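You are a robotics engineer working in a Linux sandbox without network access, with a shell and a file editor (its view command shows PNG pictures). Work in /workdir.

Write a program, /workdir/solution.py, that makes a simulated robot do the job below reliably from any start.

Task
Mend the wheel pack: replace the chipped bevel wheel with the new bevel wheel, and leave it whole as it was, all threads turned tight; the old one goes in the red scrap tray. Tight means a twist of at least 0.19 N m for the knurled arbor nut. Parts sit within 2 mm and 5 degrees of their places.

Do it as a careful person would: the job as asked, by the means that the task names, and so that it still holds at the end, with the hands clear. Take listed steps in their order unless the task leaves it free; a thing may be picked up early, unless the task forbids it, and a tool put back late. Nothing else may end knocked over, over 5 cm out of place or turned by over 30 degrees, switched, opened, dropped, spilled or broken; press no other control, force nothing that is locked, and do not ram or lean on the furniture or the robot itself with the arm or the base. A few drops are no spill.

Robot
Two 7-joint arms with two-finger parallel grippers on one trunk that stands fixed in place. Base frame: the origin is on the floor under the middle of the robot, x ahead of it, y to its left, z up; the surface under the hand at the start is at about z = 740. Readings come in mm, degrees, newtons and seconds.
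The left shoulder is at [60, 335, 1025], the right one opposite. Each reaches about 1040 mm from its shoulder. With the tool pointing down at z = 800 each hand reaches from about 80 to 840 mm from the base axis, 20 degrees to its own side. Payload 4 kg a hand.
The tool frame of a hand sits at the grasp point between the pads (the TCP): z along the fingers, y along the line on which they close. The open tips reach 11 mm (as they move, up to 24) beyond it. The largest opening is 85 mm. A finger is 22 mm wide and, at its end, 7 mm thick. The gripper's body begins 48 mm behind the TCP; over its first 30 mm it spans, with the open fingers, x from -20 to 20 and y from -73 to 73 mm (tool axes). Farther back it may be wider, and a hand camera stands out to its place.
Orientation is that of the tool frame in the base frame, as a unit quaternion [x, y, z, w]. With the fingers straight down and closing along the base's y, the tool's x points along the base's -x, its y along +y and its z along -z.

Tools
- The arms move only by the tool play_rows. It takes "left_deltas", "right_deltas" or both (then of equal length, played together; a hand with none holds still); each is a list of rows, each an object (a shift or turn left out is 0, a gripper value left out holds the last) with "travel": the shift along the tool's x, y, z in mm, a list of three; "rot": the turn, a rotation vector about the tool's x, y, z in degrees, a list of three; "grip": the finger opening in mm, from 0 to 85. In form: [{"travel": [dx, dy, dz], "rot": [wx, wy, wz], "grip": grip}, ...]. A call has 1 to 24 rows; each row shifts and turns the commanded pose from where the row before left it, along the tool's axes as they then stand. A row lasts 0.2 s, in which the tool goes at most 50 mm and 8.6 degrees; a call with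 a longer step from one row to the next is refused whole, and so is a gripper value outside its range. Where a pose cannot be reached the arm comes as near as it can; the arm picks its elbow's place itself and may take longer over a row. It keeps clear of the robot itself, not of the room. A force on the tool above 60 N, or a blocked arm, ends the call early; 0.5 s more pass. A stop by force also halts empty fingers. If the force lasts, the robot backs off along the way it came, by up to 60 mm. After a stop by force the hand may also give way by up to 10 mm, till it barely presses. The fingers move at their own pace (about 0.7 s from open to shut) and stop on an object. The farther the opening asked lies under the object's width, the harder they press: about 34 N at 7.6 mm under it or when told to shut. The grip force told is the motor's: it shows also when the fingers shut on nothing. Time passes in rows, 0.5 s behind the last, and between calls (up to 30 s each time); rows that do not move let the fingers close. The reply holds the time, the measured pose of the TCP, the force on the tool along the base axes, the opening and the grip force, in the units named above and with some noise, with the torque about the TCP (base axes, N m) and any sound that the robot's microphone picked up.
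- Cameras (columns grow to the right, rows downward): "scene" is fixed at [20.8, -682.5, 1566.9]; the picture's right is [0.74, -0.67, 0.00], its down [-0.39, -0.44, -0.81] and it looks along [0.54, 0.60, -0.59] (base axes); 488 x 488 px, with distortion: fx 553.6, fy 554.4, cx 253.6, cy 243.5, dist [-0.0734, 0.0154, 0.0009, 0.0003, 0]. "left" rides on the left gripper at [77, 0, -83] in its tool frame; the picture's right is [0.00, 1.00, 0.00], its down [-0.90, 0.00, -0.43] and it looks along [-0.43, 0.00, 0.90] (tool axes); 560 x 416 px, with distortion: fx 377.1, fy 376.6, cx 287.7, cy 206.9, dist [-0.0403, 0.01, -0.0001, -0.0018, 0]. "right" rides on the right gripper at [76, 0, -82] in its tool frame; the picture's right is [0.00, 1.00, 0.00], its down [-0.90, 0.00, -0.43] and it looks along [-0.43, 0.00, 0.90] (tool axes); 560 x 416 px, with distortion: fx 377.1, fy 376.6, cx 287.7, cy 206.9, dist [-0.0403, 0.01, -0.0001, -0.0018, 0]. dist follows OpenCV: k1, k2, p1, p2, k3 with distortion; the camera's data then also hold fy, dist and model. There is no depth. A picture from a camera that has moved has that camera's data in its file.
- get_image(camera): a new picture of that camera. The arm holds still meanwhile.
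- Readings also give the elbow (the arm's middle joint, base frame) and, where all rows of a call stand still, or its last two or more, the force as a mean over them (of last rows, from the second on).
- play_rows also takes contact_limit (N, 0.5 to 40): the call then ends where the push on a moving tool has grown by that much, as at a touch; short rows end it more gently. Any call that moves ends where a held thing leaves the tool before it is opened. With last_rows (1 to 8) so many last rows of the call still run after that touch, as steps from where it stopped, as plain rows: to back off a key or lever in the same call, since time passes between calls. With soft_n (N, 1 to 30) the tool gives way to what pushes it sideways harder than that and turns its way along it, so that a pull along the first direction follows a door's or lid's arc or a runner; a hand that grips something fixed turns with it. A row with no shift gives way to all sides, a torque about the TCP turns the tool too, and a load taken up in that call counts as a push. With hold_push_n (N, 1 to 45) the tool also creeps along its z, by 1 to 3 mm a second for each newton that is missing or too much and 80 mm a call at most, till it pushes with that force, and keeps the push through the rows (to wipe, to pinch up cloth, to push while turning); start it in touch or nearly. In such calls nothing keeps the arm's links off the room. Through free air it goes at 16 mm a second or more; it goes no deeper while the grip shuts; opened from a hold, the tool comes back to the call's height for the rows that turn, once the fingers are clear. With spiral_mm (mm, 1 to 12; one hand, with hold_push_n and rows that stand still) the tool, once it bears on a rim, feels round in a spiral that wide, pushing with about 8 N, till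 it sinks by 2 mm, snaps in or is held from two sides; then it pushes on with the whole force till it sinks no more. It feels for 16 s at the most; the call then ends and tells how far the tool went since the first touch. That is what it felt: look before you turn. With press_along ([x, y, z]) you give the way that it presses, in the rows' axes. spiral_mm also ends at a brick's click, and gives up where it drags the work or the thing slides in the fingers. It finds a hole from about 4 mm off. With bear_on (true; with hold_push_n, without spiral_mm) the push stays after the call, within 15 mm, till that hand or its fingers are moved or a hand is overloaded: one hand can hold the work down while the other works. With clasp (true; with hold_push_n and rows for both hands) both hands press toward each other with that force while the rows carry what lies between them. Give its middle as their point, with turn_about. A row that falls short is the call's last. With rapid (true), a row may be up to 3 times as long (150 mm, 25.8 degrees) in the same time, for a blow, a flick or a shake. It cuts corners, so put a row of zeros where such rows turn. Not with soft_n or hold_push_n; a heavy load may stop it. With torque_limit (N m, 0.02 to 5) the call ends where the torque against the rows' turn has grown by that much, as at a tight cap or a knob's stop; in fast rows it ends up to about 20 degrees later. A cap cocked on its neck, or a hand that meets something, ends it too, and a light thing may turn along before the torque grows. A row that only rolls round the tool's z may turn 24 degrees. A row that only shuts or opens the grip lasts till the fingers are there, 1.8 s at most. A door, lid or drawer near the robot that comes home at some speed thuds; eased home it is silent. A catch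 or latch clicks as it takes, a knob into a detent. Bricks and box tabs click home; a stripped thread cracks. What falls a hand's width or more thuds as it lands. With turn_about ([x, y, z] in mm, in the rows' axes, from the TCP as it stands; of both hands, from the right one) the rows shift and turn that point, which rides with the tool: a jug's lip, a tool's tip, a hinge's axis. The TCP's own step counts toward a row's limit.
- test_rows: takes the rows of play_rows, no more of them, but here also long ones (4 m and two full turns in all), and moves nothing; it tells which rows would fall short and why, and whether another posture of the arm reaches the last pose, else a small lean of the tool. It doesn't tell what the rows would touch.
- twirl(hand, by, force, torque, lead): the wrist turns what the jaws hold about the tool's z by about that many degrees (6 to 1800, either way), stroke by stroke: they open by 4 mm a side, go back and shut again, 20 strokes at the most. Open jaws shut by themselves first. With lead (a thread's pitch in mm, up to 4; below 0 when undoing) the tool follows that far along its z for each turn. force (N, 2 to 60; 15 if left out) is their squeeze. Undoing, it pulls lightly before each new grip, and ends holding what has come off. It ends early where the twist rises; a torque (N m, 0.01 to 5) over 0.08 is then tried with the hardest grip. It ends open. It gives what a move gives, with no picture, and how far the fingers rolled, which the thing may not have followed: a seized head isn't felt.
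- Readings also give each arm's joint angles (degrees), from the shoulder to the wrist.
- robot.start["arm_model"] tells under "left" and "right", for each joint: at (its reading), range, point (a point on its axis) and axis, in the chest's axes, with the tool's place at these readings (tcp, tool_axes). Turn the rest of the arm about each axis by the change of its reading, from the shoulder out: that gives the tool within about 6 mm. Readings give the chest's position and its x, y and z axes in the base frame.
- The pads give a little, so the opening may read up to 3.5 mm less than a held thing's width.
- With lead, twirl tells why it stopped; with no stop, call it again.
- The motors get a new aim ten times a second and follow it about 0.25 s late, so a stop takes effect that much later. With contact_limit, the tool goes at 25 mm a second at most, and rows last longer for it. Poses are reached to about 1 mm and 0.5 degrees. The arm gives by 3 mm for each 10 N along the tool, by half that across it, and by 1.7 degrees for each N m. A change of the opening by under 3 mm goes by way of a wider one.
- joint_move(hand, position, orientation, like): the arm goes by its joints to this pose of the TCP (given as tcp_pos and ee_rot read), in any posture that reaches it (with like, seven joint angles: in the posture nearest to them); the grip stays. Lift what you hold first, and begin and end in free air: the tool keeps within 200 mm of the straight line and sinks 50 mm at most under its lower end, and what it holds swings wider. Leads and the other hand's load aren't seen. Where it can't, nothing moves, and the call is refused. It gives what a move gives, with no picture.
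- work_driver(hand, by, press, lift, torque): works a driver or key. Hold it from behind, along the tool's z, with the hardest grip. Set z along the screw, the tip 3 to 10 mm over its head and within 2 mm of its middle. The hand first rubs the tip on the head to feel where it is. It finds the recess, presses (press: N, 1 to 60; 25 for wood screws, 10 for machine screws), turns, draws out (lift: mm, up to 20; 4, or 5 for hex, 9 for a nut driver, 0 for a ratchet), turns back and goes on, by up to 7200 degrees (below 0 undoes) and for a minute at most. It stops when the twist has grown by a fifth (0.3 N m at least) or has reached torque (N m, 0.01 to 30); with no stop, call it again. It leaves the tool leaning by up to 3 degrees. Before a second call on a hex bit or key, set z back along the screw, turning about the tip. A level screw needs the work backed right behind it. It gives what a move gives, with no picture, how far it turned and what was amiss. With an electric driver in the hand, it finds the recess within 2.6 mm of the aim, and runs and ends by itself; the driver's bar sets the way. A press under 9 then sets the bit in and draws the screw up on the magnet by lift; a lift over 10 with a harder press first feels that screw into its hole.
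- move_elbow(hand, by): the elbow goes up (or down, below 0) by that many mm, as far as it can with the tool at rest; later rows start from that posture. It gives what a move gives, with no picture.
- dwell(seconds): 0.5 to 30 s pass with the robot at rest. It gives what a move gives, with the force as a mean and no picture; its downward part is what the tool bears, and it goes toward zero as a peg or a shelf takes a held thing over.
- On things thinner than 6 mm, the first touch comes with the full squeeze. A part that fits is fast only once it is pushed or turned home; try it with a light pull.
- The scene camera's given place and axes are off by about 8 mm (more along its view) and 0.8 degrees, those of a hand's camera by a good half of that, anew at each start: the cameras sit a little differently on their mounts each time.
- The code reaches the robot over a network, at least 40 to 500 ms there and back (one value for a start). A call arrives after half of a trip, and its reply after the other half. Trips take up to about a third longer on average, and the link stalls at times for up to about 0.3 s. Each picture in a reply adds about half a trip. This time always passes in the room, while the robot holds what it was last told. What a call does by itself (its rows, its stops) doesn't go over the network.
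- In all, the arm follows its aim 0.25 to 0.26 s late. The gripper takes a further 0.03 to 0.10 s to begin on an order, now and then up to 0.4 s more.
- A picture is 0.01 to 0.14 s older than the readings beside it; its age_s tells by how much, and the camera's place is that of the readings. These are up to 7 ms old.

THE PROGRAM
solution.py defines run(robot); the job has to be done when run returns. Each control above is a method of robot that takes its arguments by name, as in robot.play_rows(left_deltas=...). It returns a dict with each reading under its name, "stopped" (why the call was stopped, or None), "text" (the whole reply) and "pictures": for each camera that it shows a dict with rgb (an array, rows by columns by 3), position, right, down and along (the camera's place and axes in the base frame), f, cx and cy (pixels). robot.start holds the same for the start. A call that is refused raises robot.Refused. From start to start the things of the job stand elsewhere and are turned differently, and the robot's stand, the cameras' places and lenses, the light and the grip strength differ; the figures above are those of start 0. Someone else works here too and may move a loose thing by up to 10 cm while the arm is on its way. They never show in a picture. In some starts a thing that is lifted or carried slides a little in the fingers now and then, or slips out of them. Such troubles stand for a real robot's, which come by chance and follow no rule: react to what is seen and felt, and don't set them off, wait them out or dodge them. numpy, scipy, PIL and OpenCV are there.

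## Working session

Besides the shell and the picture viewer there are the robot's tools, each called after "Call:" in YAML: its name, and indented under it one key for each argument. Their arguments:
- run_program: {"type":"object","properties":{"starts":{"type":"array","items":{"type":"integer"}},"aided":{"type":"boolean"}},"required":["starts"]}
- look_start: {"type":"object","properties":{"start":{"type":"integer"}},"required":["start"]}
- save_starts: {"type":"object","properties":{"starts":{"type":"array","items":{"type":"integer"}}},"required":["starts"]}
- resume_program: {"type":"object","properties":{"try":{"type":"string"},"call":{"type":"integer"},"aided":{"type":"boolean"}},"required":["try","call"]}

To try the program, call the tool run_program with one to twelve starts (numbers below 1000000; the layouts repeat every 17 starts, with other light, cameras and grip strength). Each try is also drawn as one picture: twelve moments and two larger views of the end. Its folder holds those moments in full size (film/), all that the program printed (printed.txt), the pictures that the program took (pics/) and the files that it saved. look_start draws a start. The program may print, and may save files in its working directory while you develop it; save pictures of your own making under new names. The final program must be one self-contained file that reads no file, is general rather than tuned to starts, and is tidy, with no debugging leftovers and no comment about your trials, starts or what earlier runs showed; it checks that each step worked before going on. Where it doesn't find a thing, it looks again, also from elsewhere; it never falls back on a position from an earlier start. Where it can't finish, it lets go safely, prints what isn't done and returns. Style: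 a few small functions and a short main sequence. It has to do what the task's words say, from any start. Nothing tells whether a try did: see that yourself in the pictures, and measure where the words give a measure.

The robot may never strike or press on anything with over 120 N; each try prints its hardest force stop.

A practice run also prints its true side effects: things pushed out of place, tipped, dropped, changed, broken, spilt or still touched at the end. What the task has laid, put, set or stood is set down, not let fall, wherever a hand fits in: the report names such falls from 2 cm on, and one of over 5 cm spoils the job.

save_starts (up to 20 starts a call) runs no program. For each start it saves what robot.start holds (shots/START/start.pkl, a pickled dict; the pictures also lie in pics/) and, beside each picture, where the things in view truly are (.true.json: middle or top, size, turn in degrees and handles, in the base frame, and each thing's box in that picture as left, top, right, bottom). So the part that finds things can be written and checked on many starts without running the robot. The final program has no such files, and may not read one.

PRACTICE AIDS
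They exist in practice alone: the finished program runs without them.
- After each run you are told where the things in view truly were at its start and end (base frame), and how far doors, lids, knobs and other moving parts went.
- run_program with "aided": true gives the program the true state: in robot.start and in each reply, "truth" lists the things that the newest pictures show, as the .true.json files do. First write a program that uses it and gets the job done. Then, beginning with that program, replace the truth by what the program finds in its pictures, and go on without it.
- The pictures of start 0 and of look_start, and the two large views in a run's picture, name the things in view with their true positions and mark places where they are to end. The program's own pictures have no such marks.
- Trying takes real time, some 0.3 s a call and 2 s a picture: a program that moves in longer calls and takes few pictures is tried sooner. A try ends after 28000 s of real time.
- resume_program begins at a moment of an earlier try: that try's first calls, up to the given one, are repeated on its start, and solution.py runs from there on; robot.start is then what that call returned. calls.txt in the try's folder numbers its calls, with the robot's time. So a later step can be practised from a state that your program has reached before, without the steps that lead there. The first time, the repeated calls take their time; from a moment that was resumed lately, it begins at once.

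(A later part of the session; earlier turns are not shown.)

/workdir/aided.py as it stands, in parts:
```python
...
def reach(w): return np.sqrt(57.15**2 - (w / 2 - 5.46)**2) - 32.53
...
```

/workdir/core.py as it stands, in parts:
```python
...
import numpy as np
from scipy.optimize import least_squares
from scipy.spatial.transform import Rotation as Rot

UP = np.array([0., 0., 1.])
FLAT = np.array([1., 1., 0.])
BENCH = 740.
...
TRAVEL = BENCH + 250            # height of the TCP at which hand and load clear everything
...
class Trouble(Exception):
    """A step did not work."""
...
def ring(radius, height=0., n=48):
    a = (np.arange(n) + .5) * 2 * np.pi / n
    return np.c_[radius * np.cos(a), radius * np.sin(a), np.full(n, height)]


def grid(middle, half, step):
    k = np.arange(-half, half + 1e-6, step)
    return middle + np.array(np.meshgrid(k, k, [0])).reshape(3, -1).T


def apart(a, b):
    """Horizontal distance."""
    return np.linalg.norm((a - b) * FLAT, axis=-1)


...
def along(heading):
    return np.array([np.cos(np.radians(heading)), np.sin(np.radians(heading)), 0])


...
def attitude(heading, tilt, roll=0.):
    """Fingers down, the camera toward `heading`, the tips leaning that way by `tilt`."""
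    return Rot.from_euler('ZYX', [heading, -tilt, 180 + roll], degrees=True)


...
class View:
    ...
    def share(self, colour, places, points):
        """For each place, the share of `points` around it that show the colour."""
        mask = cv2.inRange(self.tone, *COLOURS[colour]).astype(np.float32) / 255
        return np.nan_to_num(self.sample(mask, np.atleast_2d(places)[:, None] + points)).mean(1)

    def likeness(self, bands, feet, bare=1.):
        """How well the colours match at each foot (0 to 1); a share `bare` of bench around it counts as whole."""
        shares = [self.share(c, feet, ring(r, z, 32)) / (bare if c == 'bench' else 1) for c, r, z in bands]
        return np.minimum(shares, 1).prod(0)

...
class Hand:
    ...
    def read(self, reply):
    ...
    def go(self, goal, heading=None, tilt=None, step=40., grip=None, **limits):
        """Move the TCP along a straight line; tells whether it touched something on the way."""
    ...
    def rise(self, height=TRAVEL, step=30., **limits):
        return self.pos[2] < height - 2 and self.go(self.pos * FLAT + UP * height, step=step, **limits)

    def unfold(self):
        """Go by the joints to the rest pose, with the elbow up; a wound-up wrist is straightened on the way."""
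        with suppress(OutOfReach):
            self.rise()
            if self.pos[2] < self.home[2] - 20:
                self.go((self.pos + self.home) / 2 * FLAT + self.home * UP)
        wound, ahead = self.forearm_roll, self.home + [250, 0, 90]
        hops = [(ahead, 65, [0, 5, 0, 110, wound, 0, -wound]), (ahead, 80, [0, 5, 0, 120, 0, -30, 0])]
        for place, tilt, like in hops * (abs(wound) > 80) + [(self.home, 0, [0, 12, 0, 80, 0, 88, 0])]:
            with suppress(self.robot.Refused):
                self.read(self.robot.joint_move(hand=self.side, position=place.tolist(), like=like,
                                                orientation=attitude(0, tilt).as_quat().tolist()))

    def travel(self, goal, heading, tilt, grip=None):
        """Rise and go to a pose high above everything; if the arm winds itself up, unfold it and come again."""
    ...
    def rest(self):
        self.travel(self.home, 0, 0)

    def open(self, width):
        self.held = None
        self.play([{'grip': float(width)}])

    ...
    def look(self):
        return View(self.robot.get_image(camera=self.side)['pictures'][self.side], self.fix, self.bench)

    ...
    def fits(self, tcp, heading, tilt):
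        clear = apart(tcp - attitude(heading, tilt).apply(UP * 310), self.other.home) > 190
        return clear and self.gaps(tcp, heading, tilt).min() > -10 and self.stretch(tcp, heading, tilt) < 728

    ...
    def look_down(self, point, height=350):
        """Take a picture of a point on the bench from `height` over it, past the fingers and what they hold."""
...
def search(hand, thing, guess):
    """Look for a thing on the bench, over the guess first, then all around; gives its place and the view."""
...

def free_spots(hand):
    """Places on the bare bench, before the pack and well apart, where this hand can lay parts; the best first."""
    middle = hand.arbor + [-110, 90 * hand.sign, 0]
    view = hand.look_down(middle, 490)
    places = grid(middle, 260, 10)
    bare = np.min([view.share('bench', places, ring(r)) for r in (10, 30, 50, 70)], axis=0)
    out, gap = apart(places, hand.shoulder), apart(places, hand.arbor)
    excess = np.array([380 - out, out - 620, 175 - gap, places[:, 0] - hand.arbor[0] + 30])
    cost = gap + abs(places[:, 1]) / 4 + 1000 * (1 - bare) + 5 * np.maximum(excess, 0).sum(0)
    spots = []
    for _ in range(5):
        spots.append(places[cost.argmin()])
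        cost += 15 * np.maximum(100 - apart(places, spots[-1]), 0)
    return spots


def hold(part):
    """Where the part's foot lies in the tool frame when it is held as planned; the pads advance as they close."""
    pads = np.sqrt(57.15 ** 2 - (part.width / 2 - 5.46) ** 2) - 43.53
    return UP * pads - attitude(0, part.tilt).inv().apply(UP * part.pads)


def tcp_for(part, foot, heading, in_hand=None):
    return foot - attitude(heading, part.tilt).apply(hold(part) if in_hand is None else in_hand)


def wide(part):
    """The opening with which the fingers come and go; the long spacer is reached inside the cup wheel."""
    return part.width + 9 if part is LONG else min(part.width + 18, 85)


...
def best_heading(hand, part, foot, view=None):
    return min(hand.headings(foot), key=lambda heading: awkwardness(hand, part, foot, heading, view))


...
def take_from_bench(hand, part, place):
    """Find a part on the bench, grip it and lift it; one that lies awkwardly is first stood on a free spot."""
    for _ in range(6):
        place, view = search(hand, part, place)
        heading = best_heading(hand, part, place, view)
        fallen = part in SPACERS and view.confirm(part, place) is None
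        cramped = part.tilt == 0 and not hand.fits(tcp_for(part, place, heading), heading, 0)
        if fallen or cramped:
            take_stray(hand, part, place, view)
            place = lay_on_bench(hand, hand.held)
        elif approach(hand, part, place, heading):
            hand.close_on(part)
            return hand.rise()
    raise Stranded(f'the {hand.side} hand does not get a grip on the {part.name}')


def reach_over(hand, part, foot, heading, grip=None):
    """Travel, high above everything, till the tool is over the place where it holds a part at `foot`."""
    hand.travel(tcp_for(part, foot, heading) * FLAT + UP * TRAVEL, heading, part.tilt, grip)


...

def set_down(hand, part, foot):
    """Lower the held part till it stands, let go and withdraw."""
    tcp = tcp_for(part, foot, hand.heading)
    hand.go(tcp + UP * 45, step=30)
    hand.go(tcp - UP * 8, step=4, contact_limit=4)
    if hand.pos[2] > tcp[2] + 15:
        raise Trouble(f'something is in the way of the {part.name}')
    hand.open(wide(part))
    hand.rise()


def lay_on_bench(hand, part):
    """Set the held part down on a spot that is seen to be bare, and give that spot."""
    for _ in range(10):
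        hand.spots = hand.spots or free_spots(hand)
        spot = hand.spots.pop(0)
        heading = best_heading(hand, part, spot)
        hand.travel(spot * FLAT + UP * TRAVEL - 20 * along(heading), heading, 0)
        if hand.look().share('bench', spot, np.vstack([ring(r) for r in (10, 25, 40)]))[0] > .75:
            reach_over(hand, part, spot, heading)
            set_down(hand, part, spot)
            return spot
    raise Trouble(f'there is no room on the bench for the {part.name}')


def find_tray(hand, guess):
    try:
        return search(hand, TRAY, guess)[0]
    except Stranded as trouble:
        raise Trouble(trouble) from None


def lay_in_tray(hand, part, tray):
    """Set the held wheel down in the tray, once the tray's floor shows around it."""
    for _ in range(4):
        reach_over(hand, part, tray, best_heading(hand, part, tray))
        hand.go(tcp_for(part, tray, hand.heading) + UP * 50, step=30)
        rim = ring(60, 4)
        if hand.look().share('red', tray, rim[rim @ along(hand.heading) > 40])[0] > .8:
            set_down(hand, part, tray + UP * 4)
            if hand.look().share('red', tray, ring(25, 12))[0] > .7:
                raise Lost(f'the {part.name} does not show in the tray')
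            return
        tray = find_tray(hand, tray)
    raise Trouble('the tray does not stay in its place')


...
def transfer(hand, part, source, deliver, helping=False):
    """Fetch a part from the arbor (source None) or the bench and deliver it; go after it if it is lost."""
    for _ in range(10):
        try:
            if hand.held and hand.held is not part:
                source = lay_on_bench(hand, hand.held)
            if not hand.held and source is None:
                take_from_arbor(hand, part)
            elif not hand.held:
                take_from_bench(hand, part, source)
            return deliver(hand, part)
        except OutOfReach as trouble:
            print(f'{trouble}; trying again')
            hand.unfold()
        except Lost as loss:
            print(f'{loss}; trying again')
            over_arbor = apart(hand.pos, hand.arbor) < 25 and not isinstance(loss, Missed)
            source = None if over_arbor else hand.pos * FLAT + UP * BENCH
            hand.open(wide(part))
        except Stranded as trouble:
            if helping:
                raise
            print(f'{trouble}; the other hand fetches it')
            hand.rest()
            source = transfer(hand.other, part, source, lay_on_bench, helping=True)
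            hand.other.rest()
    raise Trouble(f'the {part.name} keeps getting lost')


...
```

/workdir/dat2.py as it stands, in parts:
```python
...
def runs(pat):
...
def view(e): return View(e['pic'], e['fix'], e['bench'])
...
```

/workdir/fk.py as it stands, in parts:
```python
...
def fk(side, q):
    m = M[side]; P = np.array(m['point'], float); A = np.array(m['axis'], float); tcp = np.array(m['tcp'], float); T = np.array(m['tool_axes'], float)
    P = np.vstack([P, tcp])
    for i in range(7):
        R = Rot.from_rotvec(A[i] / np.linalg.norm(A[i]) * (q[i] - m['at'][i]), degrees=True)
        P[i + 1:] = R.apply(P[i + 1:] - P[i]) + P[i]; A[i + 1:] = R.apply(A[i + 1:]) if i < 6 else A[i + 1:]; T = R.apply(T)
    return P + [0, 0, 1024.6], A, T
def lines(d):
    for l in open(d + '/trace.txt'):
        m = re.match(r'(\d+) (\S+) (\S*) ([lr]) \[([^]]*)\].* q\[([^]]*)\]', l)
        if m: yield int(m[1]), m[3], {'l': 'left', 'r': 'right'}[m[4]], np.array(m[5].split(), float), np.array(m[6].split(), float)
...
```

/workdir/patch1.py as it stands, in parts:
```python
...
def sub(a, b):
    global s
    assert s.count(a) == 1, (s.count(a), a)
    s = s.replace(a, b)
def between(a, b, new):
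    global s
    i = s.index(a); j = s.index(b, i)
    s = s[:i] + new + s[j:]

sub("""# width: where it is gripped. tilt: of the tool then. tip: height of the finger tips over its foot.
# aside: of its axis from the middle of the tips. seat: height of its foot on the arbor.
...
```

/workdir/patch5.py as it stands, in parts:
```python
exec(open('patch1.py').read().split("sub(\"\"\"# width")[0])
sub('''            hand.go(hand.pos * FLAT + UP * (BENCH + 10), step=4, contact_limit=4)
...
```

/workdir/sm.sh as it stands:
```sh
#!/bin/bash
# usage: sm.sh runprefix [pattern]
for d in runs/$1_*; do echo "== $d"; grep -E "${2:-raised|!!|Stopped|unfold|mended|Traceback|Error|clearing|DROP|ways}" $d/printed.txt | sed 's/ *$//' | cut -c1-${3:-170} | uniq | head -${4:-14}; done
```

Call:
run_program:
  starts: [55,56,57,59,61,63]
  aided: true

```text
start 55: the program ran to its end; ended at 682 s after 403 calls; force stops 0; side effects: none; picture: runs/028_start55/film.png
truly, at the start (base frame, mm): flute wheel middle [655.0, -22.0, 804.0], turned -90.0 degrees; bevel wheel middle [487.0, 76.0, 750.0], turned -118.0 degrees; cup wheel middle [655.0, -22.0, 876.0], turned -90.0 degrees; long spacer middle [655.0, -22.0, 886.0], turned -90.0 degrees; knurled arbor nut middle [655.0, -22.0, 911.0], turned -90.0 degrees; chipped bevel wheel middle [655.0, -22.0, 836.0], turned -90.0 degrees; red scrap tray inside top [632.0, -359.0, 744.0], turned 103.0 degrees; red scrap tray middle [632.0, -359.0, 754.0], turned -77.0 degrees
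truly, at the end (base frame, mm): flute wheel middle [655.0, -22.0, 804.0], turned -90.0 degrees; bevel wheel middle [655.0, -22.0, 836.0], turned -160.0 degrees; cup wheel middle [655.0, -21.0, 876.0], turned -81.0 degrees; long spacer middle [655.0, -22.0, 886.0], turned -90.0 degrees; knurled arbor nut middle [655.0, -22.0, 917.0], turned -86.0 degrees; chipped bevel wheel middle [633.0, -355.0, 754.0], turned 179.0 degrees; red scrap tray inside top [632.0, -359.0, 744.0], turned 103.0 degrees; red scrap tray middle [632.0, -359.0, 754.0], turned -77.0 degrees

start 56: the program ran to its end; ended at 653 s after 338 calls; force stops 0; side effects: none; picture: runs/028_start56/film.png
truly, at the start (base frame, mm): flute wheel middle [655.0, -122.0, 804.0], turned -90.0 degrees; bevel wheel middle [583.0, 208.0, 750.0], turned -73.0 degrees; middle spacer middle [655.0, -122.0, 854.0], turned -90.0 degrees; cup wheel middle [655.0, -122.0, 876.0], turned -90.0 degrees; long spacer middle [655.0, -122.0, 886.0], turned -90.0 degrees; knurled arbor nut middle [655.0, -122.0, 911.0], turned -90.0 degrees; chipped bevel wheel middle [655.0, -122.0, 836.0], turned -90.0 degrees; red scrap tray inside top [650.0, -354.0, 744.0], turned 65.0 degrees
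truly, at the end (base frame, mm): flute wheel middle [655.0, -122.0, 804.0], turned -90.0 degrees; short spacer middle [655.0, -122.0, 820.0], turned -90.0 degrees; bevel wheel middle [520.0, -330.0, 750.0], turned 15.0 degrees; middle spacer middle [525.0, -5.0, 748.0], turned -56.0 degrees; cup wheel middle [405.0, -103.0, 754.0], turned -76.0 degrees; long spacer middle [534.0, -253.0, 756.0], turned -98.0 degrees; knurled arbor nut middle [485.0, -164.0, 748.0], turned -117.0 degrees; chipped bevel wheel middle [648.0, -355.0, 754.0], turned -176.0 degrees; red scrap tray inside top [650.0, -354.0, 744.0], turned 65.0 degrees; red scrap tray middle [650.0, -354.0, 754.0], turned -115.0 degrees

start 57: the program ran to its end; ended at 735 s after 478 calls; force stops 0; side effects: none; picture: runs/028_start57/film.png
truly, at the start (base frame, mm): flute wheel middle [605.0, 28.0, 804.0], turned -90.0 degrees; bevel wheel middle [525.0, 175.0, 750.0], turned -136.0 degrees; middle spacer middle [605.0, 28.0, 854.0], turned -90.0 degrees; cup wheel middle [605.0, 28.0, 876.0], turned -90.0 degrees; long spacer middle [605.0, 28.0, 886.0], turned -90.0 degrees; knurled arbor nut middle [605.0, 28.0, 911.0], turned -90.0 degrees; chipped bevel wheel middle [605.0, 28.0, 836.0], turned -90.0 degrees; red scrap tray inside top [597.0, -242.0, 744.0], turned 75.0 degrees
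truly, at the end (base frame, mm): flute wheel middle [605.0, 28.0, 804.0], turned -90.0 degrees; bevel wheel middle [605.0, 28.0, 836.0], turned 175.0 degrees; cup wheel middle [605.0, 28.0, 876.0], turned 125.0 degrees; knurled arbor nut middle [433.0, -11.0, 748.0], turned -158.0 degrees; chipped bevel wheel middle [596.0, -239.0, 754.0], turned -167.0 degrees; red scrap tray middle [597.0, -242.0, 754.0], turned -105.0 degrees

start 59: the program ran to its end; ended at 460 s after 249 calls; force stops 0; side effects: none; picture: runs/028_start59/film.png
truly, at the start (base frame, mm): flute wheel middle [555.0, 78.0, 804.0], turned -90.0 degrees; bevel wheel middle [586.0, 241.0, 750.0], turned -66.0 degrees; middle spacer middle [555.0, 78.0, 854.0], turned -90.0 degrees; cup wheel middle [555.0, 78.0, 876.0], turned -90.0 degrees; long spacer middle [555.0, 78.0, 886.0], turned -90.0 degrees; knurled arbor nut middle [555.0, 78.0, 911.0], turned -90.0 degrees; chipped bevel wheel middle [555.0, 78.0, 836.0], turned -90.0 degrees; red scrap tray inside top [528.0, -176.0, 744.0], turned 87.0 degrees
truly, at the end (base frame, mm): flute wheel middle [555.0, 78.0, 804.0], turned -90.0 degrees; bevel wheel middle [313.0, 227.0, 750.0], turned -28.0 degrees; middle spacer middle [295.0, 6.0, 748.0], turned -117.0 degrees; cup wheel middle [436.0, 209.0, 754.0], turned -71.0 degrees; long spacer middle [384.0, 118.0, 756.0], turned -116.0 degrees; knurled arbor nut middle [396.0, 4.0, 748.0], turned -159.0 degrees; chipped bevel wheel middle [528.0, -174.0, 754.0], turned -161.0 degrees; red scrap tray inside top [528.0, -176.0, 744.0], turned 87.0 degrees; red scrap tray middle [528.0, -176.0, 754.0], turned -93.0 degrees

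start 61: the program ran to its end; ended at 807 s after 438 calls; force stops 0; side effects: none; picture: runs/028_start61/film.png
truly, at the start (base frame, mm): flute wheel middle [605.0, 78.0, 804.0], turned -90.0 degrees; bevel wheel middle [655.0, 292.0, 750.0], turned -24.0 degrees; middle spacer middle [605.0, 78.0, 854.0], turned -90.0 degrees; cup wheel middle [605.0, 78.0, 876.0], turned -90.0 degrees; long spacer middle [605.0, 78.0, 886.0], turned -90.0 degrees; knurled arbor nut middle [605.0, 78.0, 911.0], turned -90.0 degrees; chipped bevel wheel middle [605.0, 78.0, 836.0], turned -90.0 degrees; red scrap tray inside top [590.0, -149.0, 744.0], turned 113.0 degrees
truly, at the end (base frame, mm): knurled arbor nut middle [412.0, 218.0, 748.0], turned -141.0 degrees; chipped bevel wheel middle [592.0, -147.0, 754.0], turned -48.0 degrees; red scrap tray inside top [590.0, -149.0, 744.0], turned 113.0 degrees; red scrap tray middle [590.0, -149.0, 754.0], turned -67.0 degrees

start 63: the program ran to its end; ended at 640 s after 353 calls; force stops 0; side effects: none; picture: runs/028_start63/film.png
truly, at the start (base frame, mm): flute wheel middle [655.0, -22.0, 804.0], turned -90.0 degrees; bevel wheel middle [541.0, 70.0, 750.0], turned 171.0 degrees; middle spacer middle [655.0, -22.0, 854.0], turned -90.0 degrees; cup wheel middle [655.0, -22.0, 876.0], turned -90.0 degrees; long spacer middle [655.0, -22.0, 886.0], turned -90.0 degrees; knurled arbor nut middle [655.0, -22.0, 911.0], turned -90.0 degrees; chipped bevel wheel middle [655.0, -22.0, 836.0], turned -90.0 degrees; red scrap tray inside top [748.0, -276.0, 744.0], turned 76.0 degrees
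truly, at the end (base frame, mm): flute wheel middle [655.0, -22.0, 804.0], turned -90.0 degrees; bevel wheel middle [655.0, -22.0, 836.0], turned 133.0 degrees; middle spacer middle [655.0, -22.0, 854.0], turned -83.0 degrees; cup wheel middle [545.0, 268.0, 754.0], turned -31.0 degrees; long spacer middle [515.0, -133.0, 756.0], turned -115.0 degrees; knurled arbor nut middle [475.0, -32.0, 748.0], turned -134.0 degrees; chipped bevel wheel middle [748.0, -278.0, 754.0], turned -177.0 degrees; red scrap tray inside top [748.0, -276.0, 744.0], turned 76.0 degrees
```

```bash
cd /workdir && ./sm.sh 028 "raised|!!|Stopped|unfold|mended|Traceback|Error|DROP|ways|spots|calib " 210 30
```

```text
== runs/028_start55
34 calib left [1.14, 4.17, 9.07, -0.13, -0.18, -0.2] arbor [654.8 -21.2 740. ] err [-0.2  0.8  0. ]
73 calib right [-0.6, 1.91, 15.05, -0.06, -0.11, 0.22] arbor [654.7 -21.6 740. ] err [-0.3  0.4  0. ]
82 spots [[475.0, -42.0], [525.0, -142.0], [615.0, -192.0], [375.0, -2.0], [425.0, -132.0]]
313 DROP old on bench
327 DROP stranded chipped bevel wheel
352 spots [[585.0, 149.0], [495.0, 199.0], [445.0, -161.0], [555.0, 279.0], [435.0, 279.0]]
398 DROP stranded new bevel wheel
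425 spots [[505.0, 68.0], [445.0, 148.0], [515.0, -232.0], [515.0, -122.0], [455.0, -312.0]]
507 DROP stranded cup wheel
517 ways left [ 615.1 -191.9  740. ] [(75, 50, -34, 50), (75, 50, -54, 50), (75, 50, -14, 50)] {'centre': [614.0, -192.0, 754.0], 'yaw': -104.0, 'tilt': 0}
673 DROP give up on the arbor
673 raised in screw_on:arbor Trouble('rehearsal')
Stopped: rehearsal. Not done: pack whole and nut tight.
== runs/028_start56
42 calib left [0.76, 1.67, 9.7, -0.12, 0.26, 0.24] arbor [ 655.1 -121.4  740. ] err [0.1 0.6 0. ]
80 calib right [1.65, -0.96, 0.81, 0.17, -0.13, -0.18] arbor [ 655.4 -121.9  740. ] err [0.4 0.1 0. ]
91 spots [[495.0, -52.0], [485.0, -162.0], [535.0, -252.0], [405.0, -102.0], [385.0, -2.0]]
229 !! ['lay_on_bench:arbor'] ['heard: thud']
229 raised in lay_on_bench:arbor Lost('the arbor nut slipped out of the fingers')
253 !! ['take_from_bench:arbor'] ['heard: thud', 'stopped in row 8 (right hand): the held thing left the tool; the commanded pose is now the measured one']
253 raised in take_from_bench:arbor Lost('the arbor nut slipped out of the fingers')
278 !! ['take_from_bench:arbor'] ['heard: thud']
278 raised in take_from_bench:arbor Lost('the arbor nut slipped out of the fingers')
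396 !! ['lay_on_bench:middle'] ['heard: thud', 'stopped in row 8 (right hand): the held thing left the tool; the commanded pose is now the measured one']
396 raised in lay_on_bench:middle Lost('the middle spacer slipped out of the fingers')
422 spots [[525.0, -2.0], [445.0, -252.0], [495.0, -342.0], [485.0, -132.0], [615.0, 48.0]]
457 DROP old on bench
473 DROP stranded chipped bevel wheel
506 spots [[605.0, 49.0], [515.0, 99.0], [515.0, -31.0], [455.0, 179.0], [375.0, -221.0]]
565 DROP stranded new bevel wheel
641 !! ['take_from_bench:new'] ['stops so far: 1', 'stopped in row 8 (left hand): the arm was blocked (hand on the other arm); the commanded pose is now the measured one']
641 raised in take_from_bench:new Trouble('the left arm was stopped: stopped in row 8 (left hand): the arm was blocked (hand on the other arm); the commanded pose is now the measured one')
Stopped: the left arm was stopped: stopped in row 8 (left hand): the arm was blocked (hand on the other arm); the commanded pose is now the measured one. Not done: new wheel onto the arbor, pack whole and nut t
643 !! ['lay_on_bench:new'] ['stops so far: 2', 'stopped in row 3 (left hand): the arm was blocked; the commanded pose is now the measured one']
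643 raised in lay_on_bench:new Trouble('the left arm was stopped: stopped in row 3 (left hand): the arm was blocked; the commanded pose is now the measured one')
645 !! ['let_go'] ['stops so far: 2']
646 !! ['let_go'] ['heard: thud', 'stops so far: 2']
648 !! ['let_go'] ['stops so far: 2']
652 !! ['let_go'] ['stops so far: 2']
653 !! ['let_go'] ['stops so far: 2']
== runs/028_start57
51 calib left [-0.16, 0.51, -17.32, 0.07, 0.2, -0.02] arbor [605.   27.9 740. ] err [-0.  -0.1  0. ]
72 calib right [-1.05, -0.71, -1.16, 0.1, 0.15, 0.19] arbor [604.6  28.3 740. ] err [-0.4  0.3  0. ]
81 spots [[425.0, -2.0], [435.0, 98.0], [495.0, -112.0], [325.0, -2.0], [575.0, 288.0]]
300 DROP old on bench
303 spots [[395.0, 188.0], [415.0, -192.0], [475.0, 68.0], [435.0, -292.0], [465.0, -72.0]]
318 DROP stranded chipped bevel wheel
370 !! ['take_from_bench:chipped'] ['stopped in row 7 (right hand): the held thing left the tool; the commanded pose is now the measured one']
370 raised in take_from_bench:chipped Lost('the chipped bevel wheel slipped out of the fingers')
404 DROP stranded new bevel wheel
476 !! ['take_from_bench:new'] ['heard: thud', 'stopped in row 8 (left hand): the held thing left the tool; the commanded pose is now the measured one']
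476 raised in take_from_bench:new Lost('the new bevel wheel slipped out of the fingers')
546 DROP stranded cup wheel
718 DROP give up in the air
718 raised in screw_on:arbor Trouble('rehearsal')
Stopped: rehearsal. Not done: pack whole and nut tight.
720 spots [[435.0, -12.0], [445.0, 98.0], [485.0, -102.0], [515.0, 178.0], [415.0, 198.0]]
== runs/028_start59
50 calib left [2.08, 0.2, 10.41, 0.07, -0.02, -0.05] arbor [554.8  77.7 740. ] err [-0.2 -0.3  0. ]
74 calib right [0.58, 2.21, 0.39, 0.18, -0.01, -0.04] arbor [554.8  78.4 740. ] err [-0.2  0.4  0. ]
85 spots [[395.0, 8.0], [385.0, 118.0], [435.0, 208.0], [295.0, 8.0], [485.0, 308.0]]
318 DROP old on bench
320 spots [[385.0, -102.0], [315.0, 228.0], [385.0, 158.0], [445.0, -22.0], [385.0, -202.0]]
333 DROP stranded chipped bevel wheel
405 DROP stranded new bevel wheel
457 !! ['take_from_bench:new'] ['the left upper arm leant on something, up to 100 N', 'hardest press of base, trunk or arm so far: 98 N', 'stops so far: 1', 'stopped in row 19 (left hand): the arm was blocked (
457 raised in take_from_bench:new Trouble('the left arm was stopped: stopped in row 19 (left hand): the arm was blocked (upper arm on something outside); the commanded pose is now the measured one')
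Stopped: the left arm was stopped: stopped in row 19 (left hand): the arm was blocked (upper arm on something outside); the commanded pose is now the measured one. Not done: new wheel onto the arbor, pack whole
459 !! ['let_go'] ['hardest press of base, trunk or arm so far: 98 N', 'stops so far: 1']
460 !! ['let_go'] ['hardest press of base, trunk or arm so far: 98 N', 'stops so far: 1']
== runs/028_start61
43 calib left [-1.54, 4.19, -4.03, -0.18, -0.16, -0.16] arbor [604.8  78.7 740. ] err [-0.2  0.7  0. ]
83 calib right [1.58, 1.56, 3.16, 0.29, 0.16, 0.08] arbor [605.   78.4 740. ] err [0.  0.4 0. ]
93 spots [[435.0, 29.0], [435.0, 129.0], [515.0, 229.0], [345.0, 79.0], [355.0, -31.0]]
346 DROP old on bench
349 spots [[475.0, -32.0], [375.0, 198.0], [425.0, -132.0], [465.0, -232.0], [445.0, 108.0]]
364 DROP stranded chipped bevel wheel
439 DROP stranded new bevel wheel
578 DROP stranded cup wheel
590 ways right [518. 228. 740.] [(75, 50, 41, 50), (75, 50, 61, 50), (75, 50, 21, 50)] {'centre': [518.0, 227.0, 754.0], 'yaw': -78.0, 'tilt': 0}
661 ways left [ 464.9 -231.7  740. ] [(75, 50, -44, 50), (75, 50, -64, 50), (75, 50, -84, 50)] {'centre': [465.0, -232.0, 754.0], 'yaw': -165.0, 'tilt': 0}
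683 spots [[515.0, 229.0], [415.0, 219.0], [485.0, -51.0], [465.0, 319.0], [475.0, 129.0]]
790 DROP give up in the air
790 raised in screw_on:arbor Trouble('rehearsal')
Stopped: rehearsal. Not done: pack whole and nut tight.
== runs/028_start63
37 calib left [1.01, -1.68, -4.34, 0.08, -0.2, -0.21] arbor [655.5 -21.9 740. ] err [0.5 0.1 0. ]
75 calib right [-1.89, 2.4, -10.98, 0.18, -0.08, 0.09] arbor [655. -22. 740.] err [-0. -0.  0.]
86 spots [[475.0, -32.0], [515.0, -132.0], [615.0, -192.0], [415.0, -112.0], [445.0, 138.0]]
333 DROP old on bench
347 DROP stranded chipped bevel wheel
371 !! ['take_from_bench:chipped'] ['stopped in row 8 (left hand): the held thing left the tool; the commanded pose is now the measured one']
371 raised in take_from_bench:chipped Lost('the chipped bevel wheel slipped out of the fingers')
392 spots [[596.0, 178.0], [496.0, 178.0], [506.0, -102.0], [546.0, 268.0], [416.0, -172.0]]
441 DROP stranded new bevel wheel
467 spots [[505.0, 68.0], [445.0, 148.0], [515.0, -232.0], [525.0, -92.0], [565.0, -322.0]]
553 DROP stranded cup wheel
563 ways left [ 616.3 -194.3  740. ] [(75, 50, -34, 50), (75, 50, -54, 50), (75, 50, -14, 50)] {'centre': [615.0, -193.0, 754.0], 'yaw': -103.0, 'tilt': 0}
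622 raised in lay_on_bench:cup Trouble('something is in the way of the cup wheel')
Stopped: something is in the way of the cup wheel. Not done: pack whole and nut tight.
```

```bash
cd /workdir && awk '$2>425 && $2<461' runs/028_start59/trace.txt | cut -c1-230; echo; awk '$2>595 && $2<628' runs/028_start63/trace.txt | cut -c1-200; grep -E "^(59[0-9]|6[0-2][0-9]) " runs/028_start63/printed.txt | cut -c1-200; cat fk.py
```

```text
233 426.8 take_from_bench:new r [580.3 238.4 773.4] F[-0.5  1.4  0.2] Tz -0.01 o64.4 q[ 57  61   8  70  24  20 -48] ['contact_limit'] []
234 428.0 take_from_bench:new r [580.6 238.8 773.8] F[ 0.   0.2 -0.5] Tz 0.01 o46.0 q[ 57  61   8  70  24  20 -48] [] []
235 430.4 take_from_bench:new r [581.2 239.8 991. ] F[ 0.1 -0.1 -1.4] Tz 0.0 o46.0 q[ 52  46  -2  57  21  47 -36] [] []
236 432.4 lay_on_bench:new r [304.3 209.  990.4] F[ 0.5 -0.5 -1.8] Tz -0.01 o46.0 q[ 57  43 -19  55  13  84  -8] [] []
238 434.5 lay_on_bench:new r [314.2 223.9 989.4] F[ 0.6  0.1 -1.1] Tz -0.01 o46.0 q[ 40  28 -36  98  39  28 -32] [] []
239 436.4 lay_on_bench:new r [312.7 223.5 819.9] F[ 0.7  0.3 -0.6] Tz 0.02 o46.0 q[ 71  40   8 109  50  -7 -52] [] []
240 439.7 lay_on_bench:new r [311.1 222.2 773.9] F[-0.5 -1.1 -0.2] Tz 0.0 o46.0 q[ 78  47  19 111  44 -17 -51] ['contact_limit'] ["stopped in row 13 (right hand): the force on the tool changed by as much as was asked; the commande
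241 440.8 lay_on_bench:new r [310.8 221.3 773.9] F[-0.7 -0.9 -0.4] Tz -0.02 o64.4 q[ 78  47  19 111  44 -17 -51] [] []
242 443.0 lay_on_bench:new r [311.8 220.9 990.4] F[ 0.3 -0.7 -0.5] Tz 0.03 o64.4 q[ 40  28 -36  98  39  28 -33] [] []
243 446.6  r [ 452.  -350.4 1088.9] F[ 1.  -0.3  0.6] Tz 0.01 o64.4 q[-17  12 -18  86   3  83   0] [] []
244 450.1 take_from_bench:new/search:new l [298.6 167.1 982.9] F[-0.1  0.5  0.1] Tz -0.01 o85.3 q[  68   13   17  110   16   74 -135] [] []
246 451.6 take_from_bench:new l [298.4 167.6 990.4] F[ 0.2 -0.1 -0.5] Tz -0.02 o85.3 q[  68   12   17  110   16   75 -134] [] []
247 456.9 take_from_bench:new l [312.8 207.6 989. ] F[ 1.4  1.  -0.7] Tz -0.05 o64.0 q[ 99 -47  54 137  38  48  -1] [] ['the left upper arm leant on something, up to 100 N', 'hardest press of base, trunk or arm so far: 98 N', 'sto
248 459.4 let_go l [ 451.5  349.3 1090.5] F[ 0.7 -0.2 -0.1] Tz -0.01 o64.0 q[121 -25 100  88  24  88 -21] [] ['hardest press of base, trunk or arm so far: 98 N', 'stops so far: 1']
249 460.2 let_go r [ 449.1 -348.5 1089.7] F[ 0.   0.9 -0.5] Tz -0.01 o64.4 q[-16  12 -18  86   4  83  -1] [] ['hardest press of base, trunk or arm so far: 98 N', 'stops so far: 1']

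324 597.3 take_from_bench:cup/lay_on_bench:cup l [494.3 176.5 991. ] F[ 0.2 -0.5  0.4] Tz 0.02 o85.4 q[  77   22   36  118   56   44 -117] [] []
325 598.6 take_from_bench:cup/search:cup l [438.3 145.8 980.2] F[-0.1  0.9 -1.2] Tz 0.0 o85.4 q[ 58  14  18 110  26  51 -86] [] []
327 600.3 take_from_bench:cup l [437.9 146.5 989.6] F[ 0.6  0.3 -0.5] Tz 0.03 o85.4 q[ 58  13  18 109  25  53 -85] [] []
328 602.6 take_from_bench:cup l [496.1 175.3 990.4] F[-0.4 -1.  -0.2] Tz 0.0 o85.4 q[ 12  24 -11  87   4  69  -3] [] []
329 604.5 take_from_bench:cup l [497.7 177.5 811.3] F[0.  0.  0.2] Tz 0.03 o85.4 q[ 14  38  -8 101   8  41  -6] [] []
330 605.5 take_from_bench:cup l [496.  178.2 811.4] F[ 0.5  0.4 -0.4] Tz 0.01 o85.4 q[ 14  38  -8 101   8  42  -6] [] []
332 606.8 take_from_bench:cup l [496.3 175.7 786.8] F[ 0.  -0.7  0.4] Tz 0.01 o85.4 q[ 14  41  -8 102   8  38  -7] [] []
333 607.7 take_from_bench:cup l [495.7 176.7 786.7] F[ 0.  -0.5  0.6] Tz -0.02 o85.4 q[ 14  41  -8 102   8  37  -6] [] []
335 609.8 take_from_bench:cup l [495.2 178.6 766.3] F[ 0.1 -0.2  0. ] Tz -0.03 o85.4 q[ 14  43  -7 103   9  34  -7] ['contact_limit'] []
336 611.1 take_from_bench:cup l [495.4 178.6 766.7] F[0.  0.3 1.4] Tz 0.03 o74.1 q[ 14  43  -7 103   9  34  -7] [] []
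337 613.5 take_from_bench:cup l [496.9 178.4 992.3] F[ 0.3  0.  -1.1] Tz -0.01 o74.1 q[ 12  24 -10  87   4  70  -3] [] []
338 615.6 lay_on_bench:cup l [489.5 -85.9 987.2] F[ 0.2  0.4 -0.3] Tz 0.02 o74.1 q[ 37  44 -16  54  11  84  -6] [] []
340 616.9 lay_on_bench:cup l [489.5 -86.3 990.7] F[-0.4 -0.5 -1. ] Tz 0.02 o74.1 q[ 37  44 -16  53  11  84  -6] [] []
341 617.8 lay_on_bench:cup l [ 505.2 -101.4  990.6] F[ 0.1 -0.1 -0.1] Tz 0.0 o74.1 q[ 39  48 -15  45  11  88  -5] [] []
342 619.7 lay_on_bench:cup l [ 507.9 -103.1  814. ] F[ 0.6 -0.6 -0.3] Tz 0.01 o74.1 q[ 38  56 -13  62  13  64  -7] [] []
343 621.5 lay_on_bench:cup l [ 506.1 -101.5  798.5] F[0.2 0.1 0.7] Tz 0.0 o74.1 q[ 38  57 -13  63  13  62  -7] ['contact_limit'] ["stopped in row 5 (left hand): the force on the tool changed by as muc
344 623.7 let_go/lay_on_bench:cup l [ 507.1 -102.   989. ] F[ 1.2 -0.6 -1.8] Tz -0.03 o74.1 q[ 39  48 -14  45  11  88  -5] [] []
345 626.4 let_go/lay_on_bench:cup l [525.  272.1 990.8] F[ 0.4 -0.7 -0.5] Tz 0.01 o74.1 q[ 4 24 -5 86  2 70  0] [] []
347 627.7 let_go/lay_on_bench:cup l [545.9 268.5 988.7] F[-0.3 -0.1 -0.9] Tz 0.05 o74.1 q[ 4 28 -4 81  2 72 -1] [] []
599   fit 326 ['search:cup'] cup wheel [495.9 177.  740. ] q 0.79 moved [1.5 0.  0. ] err [0.9 0.  0. ]
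599   find 326 cup wheel [495.9 177.  740. ] (array([0.9, 0. , 0. ]), 0)
606   fit 331 ['take_from_bench:cup'] cup wheel [496.1 177.1 740. ] q 0.71 moved [0.2 0.1 0. ] err [1.1 0.1 0. ]
608   fit 334 ['take_from_bench:cup'] cup wheel [496.1 177.4 740. ] q 0.67 moved [0.  0.2 0. ] err [1.1 0.4 0. ]
622 raised in lay_on_bench:cup Trouble('something is in the way of the cup wheel')
import pickle, glob, re, numpy as np
from scipy.spatial.transform import Rotation as Rot
np.set_printoptions(suppress=True, precision=1, linewidth=200)
M = pickle.load(open('shots/0/start.pkl','rb'))['arm_model']
def fk(side, q):
    m = M[side]; P = np.array(m['point'], float); A = np.array(m['axis'], float); tcp = np.array(m['tcp'], float); T = np.array(m['tool_axes'], float)
    P = np.vstack([P, tcp])
    for i in range(7):
        R = Rot.from_rotvec(A[i] / np.linalg.norm(A[i]) * (q[i] - m['at'][i]), degrees=True)
        P[i + 1:] = R.apply(P[i + 1:] - P[i]) + P[i]; A[i + 1:] = R.apply(A[i + 1:]) if i < 6 else A[i + 1:]; T = R.apply(T)
    return P + [0, 0, 1024.6], A, T
def lines(d):
    for l in open(d + '/trace.txt'):
        m = re.match(r'(\d+) (\S+) (\S*) ([lr]) \[([^]]*)\].* q\[([^]]*)\]', l)
        if m: yield int(m[1]), m[3], {'l': 'left', 'r': 'right'}[m[4]], np.array(m[5].split(), float), np.array(m[6].split(), float)
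if __name__ == '__main__':
    import sys
    for d in sorted(glob.glob('runs/' + sys.argv[1])):
        try: rows = list(lines(d)); a = re.search(r'calib left .*arbor \[([^]]*)\]', open(d + '/printed.txt').read())[1]
        except Exception as e: continue
        a = np.array(a.split(), float)
        best = max(((fk(s, q)[0][3:6, 1].max(), n, tag, fk(s, q)[0][3], fk(s, q)[0][5], q) for n, tag, s, p, q in rows if s == 'left'), key=lambda r: r[0])
        q = np.array([r[4] for r in rows])
        print(d[5:], a[:2].round(), 'max y-arbor', round(best[0] - a[1]), best[1:], 'absmax', np.abs(q).max(0).astype(int))
```

```bash
cd /workdir && python - <<'E'
from fk import *
print(fk('left',[99,-47,54,137,38,48,-1])[0])
E
cat dat2.py; cat > t20.py <<'E'
from dat2 import *
from scipy.spatial import KDTree
def room(v, places, thr=.3):
    points = grid(np.mean(np.atleast_2d(places), axis=0), 330, 5)
    taken = points[v.share('bench', points, ring(5, 0, 8)) < thr]
    return KDTree(taken).query(places)[0]
out=[]
for d,L in runs('02[378]_*'):
    for e in L:
        if not re.search(r'lay_on_bench:\w+$',e['tag']): continue
        s=e['side']; pos=np.array(e['last'][s+'_tcp_pos']); h=Rot.from_quat(e['last'][s+'_ee_rot']).as_euler('ZYX',degrees=True)[0]
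        spot=pos*FLAT+UP*BENCH+20*along(h); v=view(e)
        near=min([(round(float(apart(np.array(o['centre']),spot)-max(o['size'][:2])/2)),o['name']) for o in e['true'].values() if o['centre'][2]<800 and 'size' in o] or [(999,'')])
        out.append((round(float(room(v,spot))),round(float(v.share('bench', spot, np.vstack([ring(r) for r in (10, 25, 40)]))[0]),2),e['tag'].split(':')[-1],d[5:],e['pic']['n'],near))
out.sort()
print(len(out))
for o in out[:28]: print(o)
import collections
for k in set(o[2] for o in out): print(k,np.percentile([o[0] for o in out if o[2]==k],[0,10,50,90]))
E
python t20.py
```

```text
[[  60.   330.   896.2]
 [  65.3  329.2 1024.6]
 [  95.7  480.2 1168.1]
 [ 115.5  629.2 1315.5]
 [ 198.5  442.  1276.3]
 [ 242.7  348.1 1254.6]
 [ 280.   272.8 1109.7]
 [ 311.9  209.   986.9]]
import pickle, glob, re, numpy as np
from core import *
np.set_printoptions(suppress=True, precision=1, linewidth=200)
NAMES = {'arbor nut': 'knurled arbor nut', 'new bevel wheel': 'bevel wheel', 'wheel pack': 'flute wheel'}
BY = {t.name.split()[0]: t for t in (NUT, LONG, CUP, MID, NEW, OLD, TRAY, PACK)}
def runs(pat):
    for d in sorted(glob.glob('runs/' + pat)):
        try: L = pickle.load(open(d + '/log.pkl', 'rb'))
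        except FileNotFoundError: continue
        fix = {m[0]: np.array(eval(m[1])) for m in re.findall(r'calib (\w+) (\[[^]]*\])', open(d + '/printed.txt').read())}
        first = {}
        for e in L:
            if e['side'] not in first: first[e['side']] = e['pic'].get('bench', bench_tone(e['pic']))
            e['bench'] = first[e['side']]
            e['fix'] = fix.get(e['side'], np.zeros(6)); e['true'] = {o['name']: o for o in e['truth']}
            m = re.findall(r':(\w+)', e['tag']); e['thing'] = BY[m[-1]] if m else None
        yield d, L
def view(e): return View(e['pic'], e['fix'], e['bench'])
def tfoot(e, t):
    o = e['true'].get(NAMES.get(t.name, t.name))
    return None if o is None else np.array(o['centre']) - UP * t.height / 2
def pose(e):
    s = e['side']; return np.array(e['last'][s + '_tcp_pos']), Rot.from_quat(e['last'][s + '_ee_rot'])
def draw(v, thing, foot, scale=1.5):
    im = cv2.resize((255 * (v.picture['rgb'] / 255.) ** .7).astype(np.uint8), None, fx=scale, fy=scale, interpolation=cv2.INTER_CUBIC)
    uv = np.dstack(np.meshgrid(np.arange(560.), np.arange(416.))).astype(np.float32)
    for a, b in v.sample(uv, (foot + np.vstack([ring(*c[:2]) for c in thing.edges]))[None])[0]:
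        if np.isfinite(a + b): cv2.circle(im, (int(round((a + .5) * scale - .5)), int(round((b + .5) * scale - .5))), 1, (255, 0, 0), -1)
    return imTraceback (most recent call last):
  File "/workdir/t20.py", line 13, in <module>
    near=min([(round(float(apart(np.array(o['centre']),spot)-max(o['size'][:2])/2)),o['name']) for o in e['true'].values() if o['centre'][2]<800 and 'size' in o] or [(999,'')])
                                                                                                                              ~^^^^^^^^^^
KeyError: 'centre'
```

```bash
cd /workdir && sed -i "s/if o\['centre'\]\[2\]<800 and 'size' in o/if 'centre' in o and 'size' in o and o['centre'][2]<800/" t20.py && python t20.py
```

```text
190
(0, 0.26, 'arbor', '023_start42', 156, (298, 'red scrap tray'))
(0, 0.43, 'arbor', '023_start42', 105, (14, 'red scrap tray'))
(0, 0.44, 'arbor', '023_start40', 159, (294, 'red scrap tray'))
(5, 0.5, 'arbor', '023_start42', 143, (306, 'red scrap tray'))
(5, 0.51, 'arbor', '023_start40', 149, (260, 'bevel wheel'))
(5, 0.51, 'arbor', '023_start40', 175, (257, 'bevel wheel'))
(5, 0.52, 'arbor', '023_start40', 183, (292, 'red scrap tray'))
(5, 0.55, 'arbor', '023_start40', 171, (290, 'red scrap tray'))
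(5, 0.72, 'arbor', '023_start42', 177, (-3, 'knurled arbor nut'))
(15, 0.68, 'arbor', '023_start42', 168, (298, 'red scrap tray'))
(15, 0.74, 'arbor', '023_start40', 117, (247, 'bevel wheel'))
(20, 0.93, 'cup', '028_start63', 339, (19, 'long spacer'))
(35, 0.93, 'arbor', '023_start40', 115, (277, 'red scrap tray'))
(39, 0.97, 'cup', '028_start57', 363, (34, 'long spacer'))
(45, 0.99, 'arbor', '023_start40', 147, (264, 'red scrap tray'))
(58, 1.0, 'chipped', '028_start61', 164, (51, 'knurled arbor nut'))
(63, 1.0, 'arbor', '023_start44', 100, (45, 'knurled arbor nut'))
(65, 1.0, 'arbor', '023_start40', 157, (252, 'bevel wheel'))
(65, 1.0, 'arbor', '023_start40', 161, (194, 'bevel wheel'))
(65, 1.0, 'arbor', '023_start40', 169, (246, 'bevel wheel'))
(65, 1.0, 'arbor', '023_start40', 181, (252, 'bevel wheel'))
(65, 1.0, 'arbor', '023_start40', 185, (195, 'bevel wheel'))
(70, 1.0, 'chipped', '028_start55', 186, (78, 'bevel wheel'))
(70, 1.0, 'middle', '023_start44', 167, (59, 'cup wheel'))
(71, 1.0, 'arbor', '023_start36', 97, (96, 'red scrap tray'))
(71, 1.0, 'cup', '028_start55', 325, (68, 'long spacer'))
(71, 1.0, 'cup', '028_start57', 127, (89, 'red scrap tray'))
(71, 1.0, 'middle', '028_start55', 140, (85, 'knurled arbor nut'))
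new [71. 71. 73. 77.]
cup [20.  71.5 79.  85. ]
arbor [ 0.  5. 78. 85.]
middle [70.  74.7 78.5 85. ]
chipped [58.  70.2 75.  80.7]
long [74. 74. 78. 86.]
```

```bash
cd /workdir && cat > patch6.py <<'E'
exec(open('patch1.py').read().split("sub(\"\"\"# width")[0])
sub("from scipy.optimize import least_squares\n", "from scipy.optimize import least_squares\nfrom scipy.spatial import KDTree\n")
sub('''    def likeness(self, bands, feet, bare=1.):''', '''    def room(self, places):
        """How far the bench is seen to be bare around each place."""
        points = grid(np.atleast_2d(places).mean(0), 340, 5)
        return KDTree(points[self.share('bench', points, ring(5, 0, 8)) < .3]).query(places)[0]

    def likeness(self, bands, feet, bare=1.):''')
between("def free_spots(hand):", "def hold(part):", '''def free_spots(hand, *others):
    """Places on the bare bench, before the pack and well apart, that the hands reach with ease; the best first."""
    middle = hand.arbor + [-110, 90 * hand.sign, 0]
    places = grid(middle, 260, 10)
    room, gap = hand.look_down(middle, 490).room(places), apart(places, hand.arbor)
    out = np.array([apart(places, user.shoulder) for user in (hand, *others)])
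    excess = [*(380 - out), *(out - 620), 175 - gap, places[:, 0] - hand.arbor[0] + 30, 3 * (70 - room)]
    cost = gap + abs(places[:, 1]) / 4 + 5 * np.maximum(excess, 0).sum(0)
    spots = []
    for _ in range(5):
        spots.append(places[cost.argmin()])
        cost += 15 * np.maximum(100 - apart(places, spots[-1]), 0)
    return spots


''')
between("def set_down(", "def find_tray(", '''def set_down(hand, part, foot):
    """Lower the held part till it stands, let go and withdraw; tells whether nothing was in its way."""
    tcp = tcp_for(part, foot, hand.heading)
    hand.go(tcp + UP * 45, step=30)
    hand.go(tcp - UP * 8, step=4, contact_limit=4)
    if hand.pos[2] < tcp[2] + 15:
        hand.open(wide(part))
    hand.rise()
    return not hand.held


def lay_on_bench(hand, part):
    """Set the held part down on a spot that is seen to be bare, and give that spot."""
    for room in range(55, 15, -4):
        hand.spots = hand.spots or free_spots(hand)
        spot = hand.spots.pop(0)
        heading = best_heading(hand, part, spot)
        hand.travel(spot * FLAT + UP * TRAVEL - 20 * along(heading), heading, 0)
        if hand.look().room(spot) > room:
            reach_over(hand, part, spot, heading)
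            if set_down(hand, part, spot):
                return spot
    raise Trouble(f'there is no room on the bench for the {part.name}')


''')
sub('''        if hand.look().share('red', tray, rim[rim @ along(hand.heading) > 40])[0] > .8:
            set_down(hand, part, tray + UP * 4)
''', '''        floor = hand.look().share('red', tray, rim[rim @ along(hand.heading) > 40])[0]
        if floor > .8 and set_down(hand, part, tray + UP * 4):
''')
sub('''            self.rise()
            self.go(goal, heading, tilt, grip=grip)
            if abs(self.forearm_roll)''', '''            self.rise()
            if abs(heading - self.heading) > 70:    # turned upright, the tool doesn't swing the arm about
                halfway = (self.pos + goal) / 2
                self.go(halfway, self.heading, 0)
                self.go(halfway, heading, 0)
            self.go(goal, heading, tilt, grip=grip)
            if abs(self.forearm_roll)''')
sub('''        clear = apart(tcp - attitude(heading, tilt).apply(UP * 310), self.other.home) > 190
''', '''        """Whether a pose is clear of the other hand and the pack, and within reach."""
        wrist = tcp - attitude(heading, tilt).apply(UP * 310)
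        clear = apart(tcp, self.other.home) > 140 and apart(wrist, self.other.home) > 190
''')
sub('''        cramped = part.tilt == 0 and not hand.fits(tcp_for(part, place, heading), heading, 0)
        if fallen or cramped:
''', '''        if fallen or not hand.fits(tcp_for(part, place, heading), heading, part.tilt):
''')
sub('''            hand.rest()
            source = transfer(hand.other, part, source, lay_on_bench, helping=True)
''', '''            hand.rest()
            hand.other.spots = free_spots(hand.other, hand)
            source = transfer(hand.other, part, source, lay_on_bench, helping=True)
''')
open('core.py','w').write(s)
E
python patch6.py && cat > t21.py <<'E'
from fk import *
import sys
R=[]
for d in sorted(glob.glob('runs/'+sys.argv[1])):
    try: a=float(re.search(r'calib left .*arbor \[([^]]*)\]', open(d + '/printed.txt').read())[1].split()[1])
    except Exception: continue
    best={}
    for n,tag,s,p,q in lines(d):
        if s!='left': continue
        P=fk(s,q)[0]; y=P[3:6,1].max()
        if y>best.get('y',0): best=dict(y=round(y),rel=round(y-a),d=d[5:],n=n,tag=tag[-40:],tcp=p.round(),wrist=P[5].round(),q=q.astype(int))
    R.append(best)
for b in sorted(R,key=lambda b:-b['rel'])[:int(sys.argv[2])]: print(*b.values())
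E
python t21.py '02[2378]_*' 12
```

```text
629 551 028_start59 247 take_from_bench:new [313. 208. 989.] [ 243.  348. 1255.] [ 99 -47  54 137  38  48  -1]
520 492 028_start57 372 take_from_bench:cup [458. 132. 990.] [ 418.  256. 1274.] [-41  42 -88 106  37  53  16]
512 484 022_start13 374 take_from_bench:arbor [372. 156. 990.] [ 439.  272. 1268.] [134 -40  95 107  16  67  77]
357 479 022_start5 17  [ 452.  352. 1091.] [ 450.  357. 1400.] [-9 11 -6 86  1 83  3]
355 477 023_start39 225  [ 451.  351. 1091.] [ 452.  355. 1399.] [-3 11  1 86  0 83  4]
354 475 028_start56 262  [ 452.  350. 1088.] [ 452.  354. 1399.] [-2 11  2 86 -1 83  4]
530 452 023_start43 233 take_from_bench:long [399. 180. 989.] [ 431.  310. 1266.] [-48  39 -82 106  16  61  67]
526 448 022_start2 439 take_from_bench:arbor/search:arbor [416.  82. 982.] [ 425.  218. 1260.] [ -29   65 -107  105   56   73   10]
473 445 023_start34 264 take_from_bench:cup [526. 259. 811.] [ 527.  257. 1125.] [-24  53 -57  98  52  58 -43]
457 429 027_start51 231 take_from_bench:cup [321.  50. 990.] [ 401.  156. 1266.] [-23  46 -88 104  25  64  57]
500 422 023_start42 115 take_from_bench:arbor/search:arbor [372. 156. 991.] [ 438.  273. 1270.] [134 -37  98 107  12  65  81]
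390 412 027_start38 194  [ 449.  348. 1090.] [ 447.  346. 1404.] [-34  14 -41  85   9  84  -7]
```

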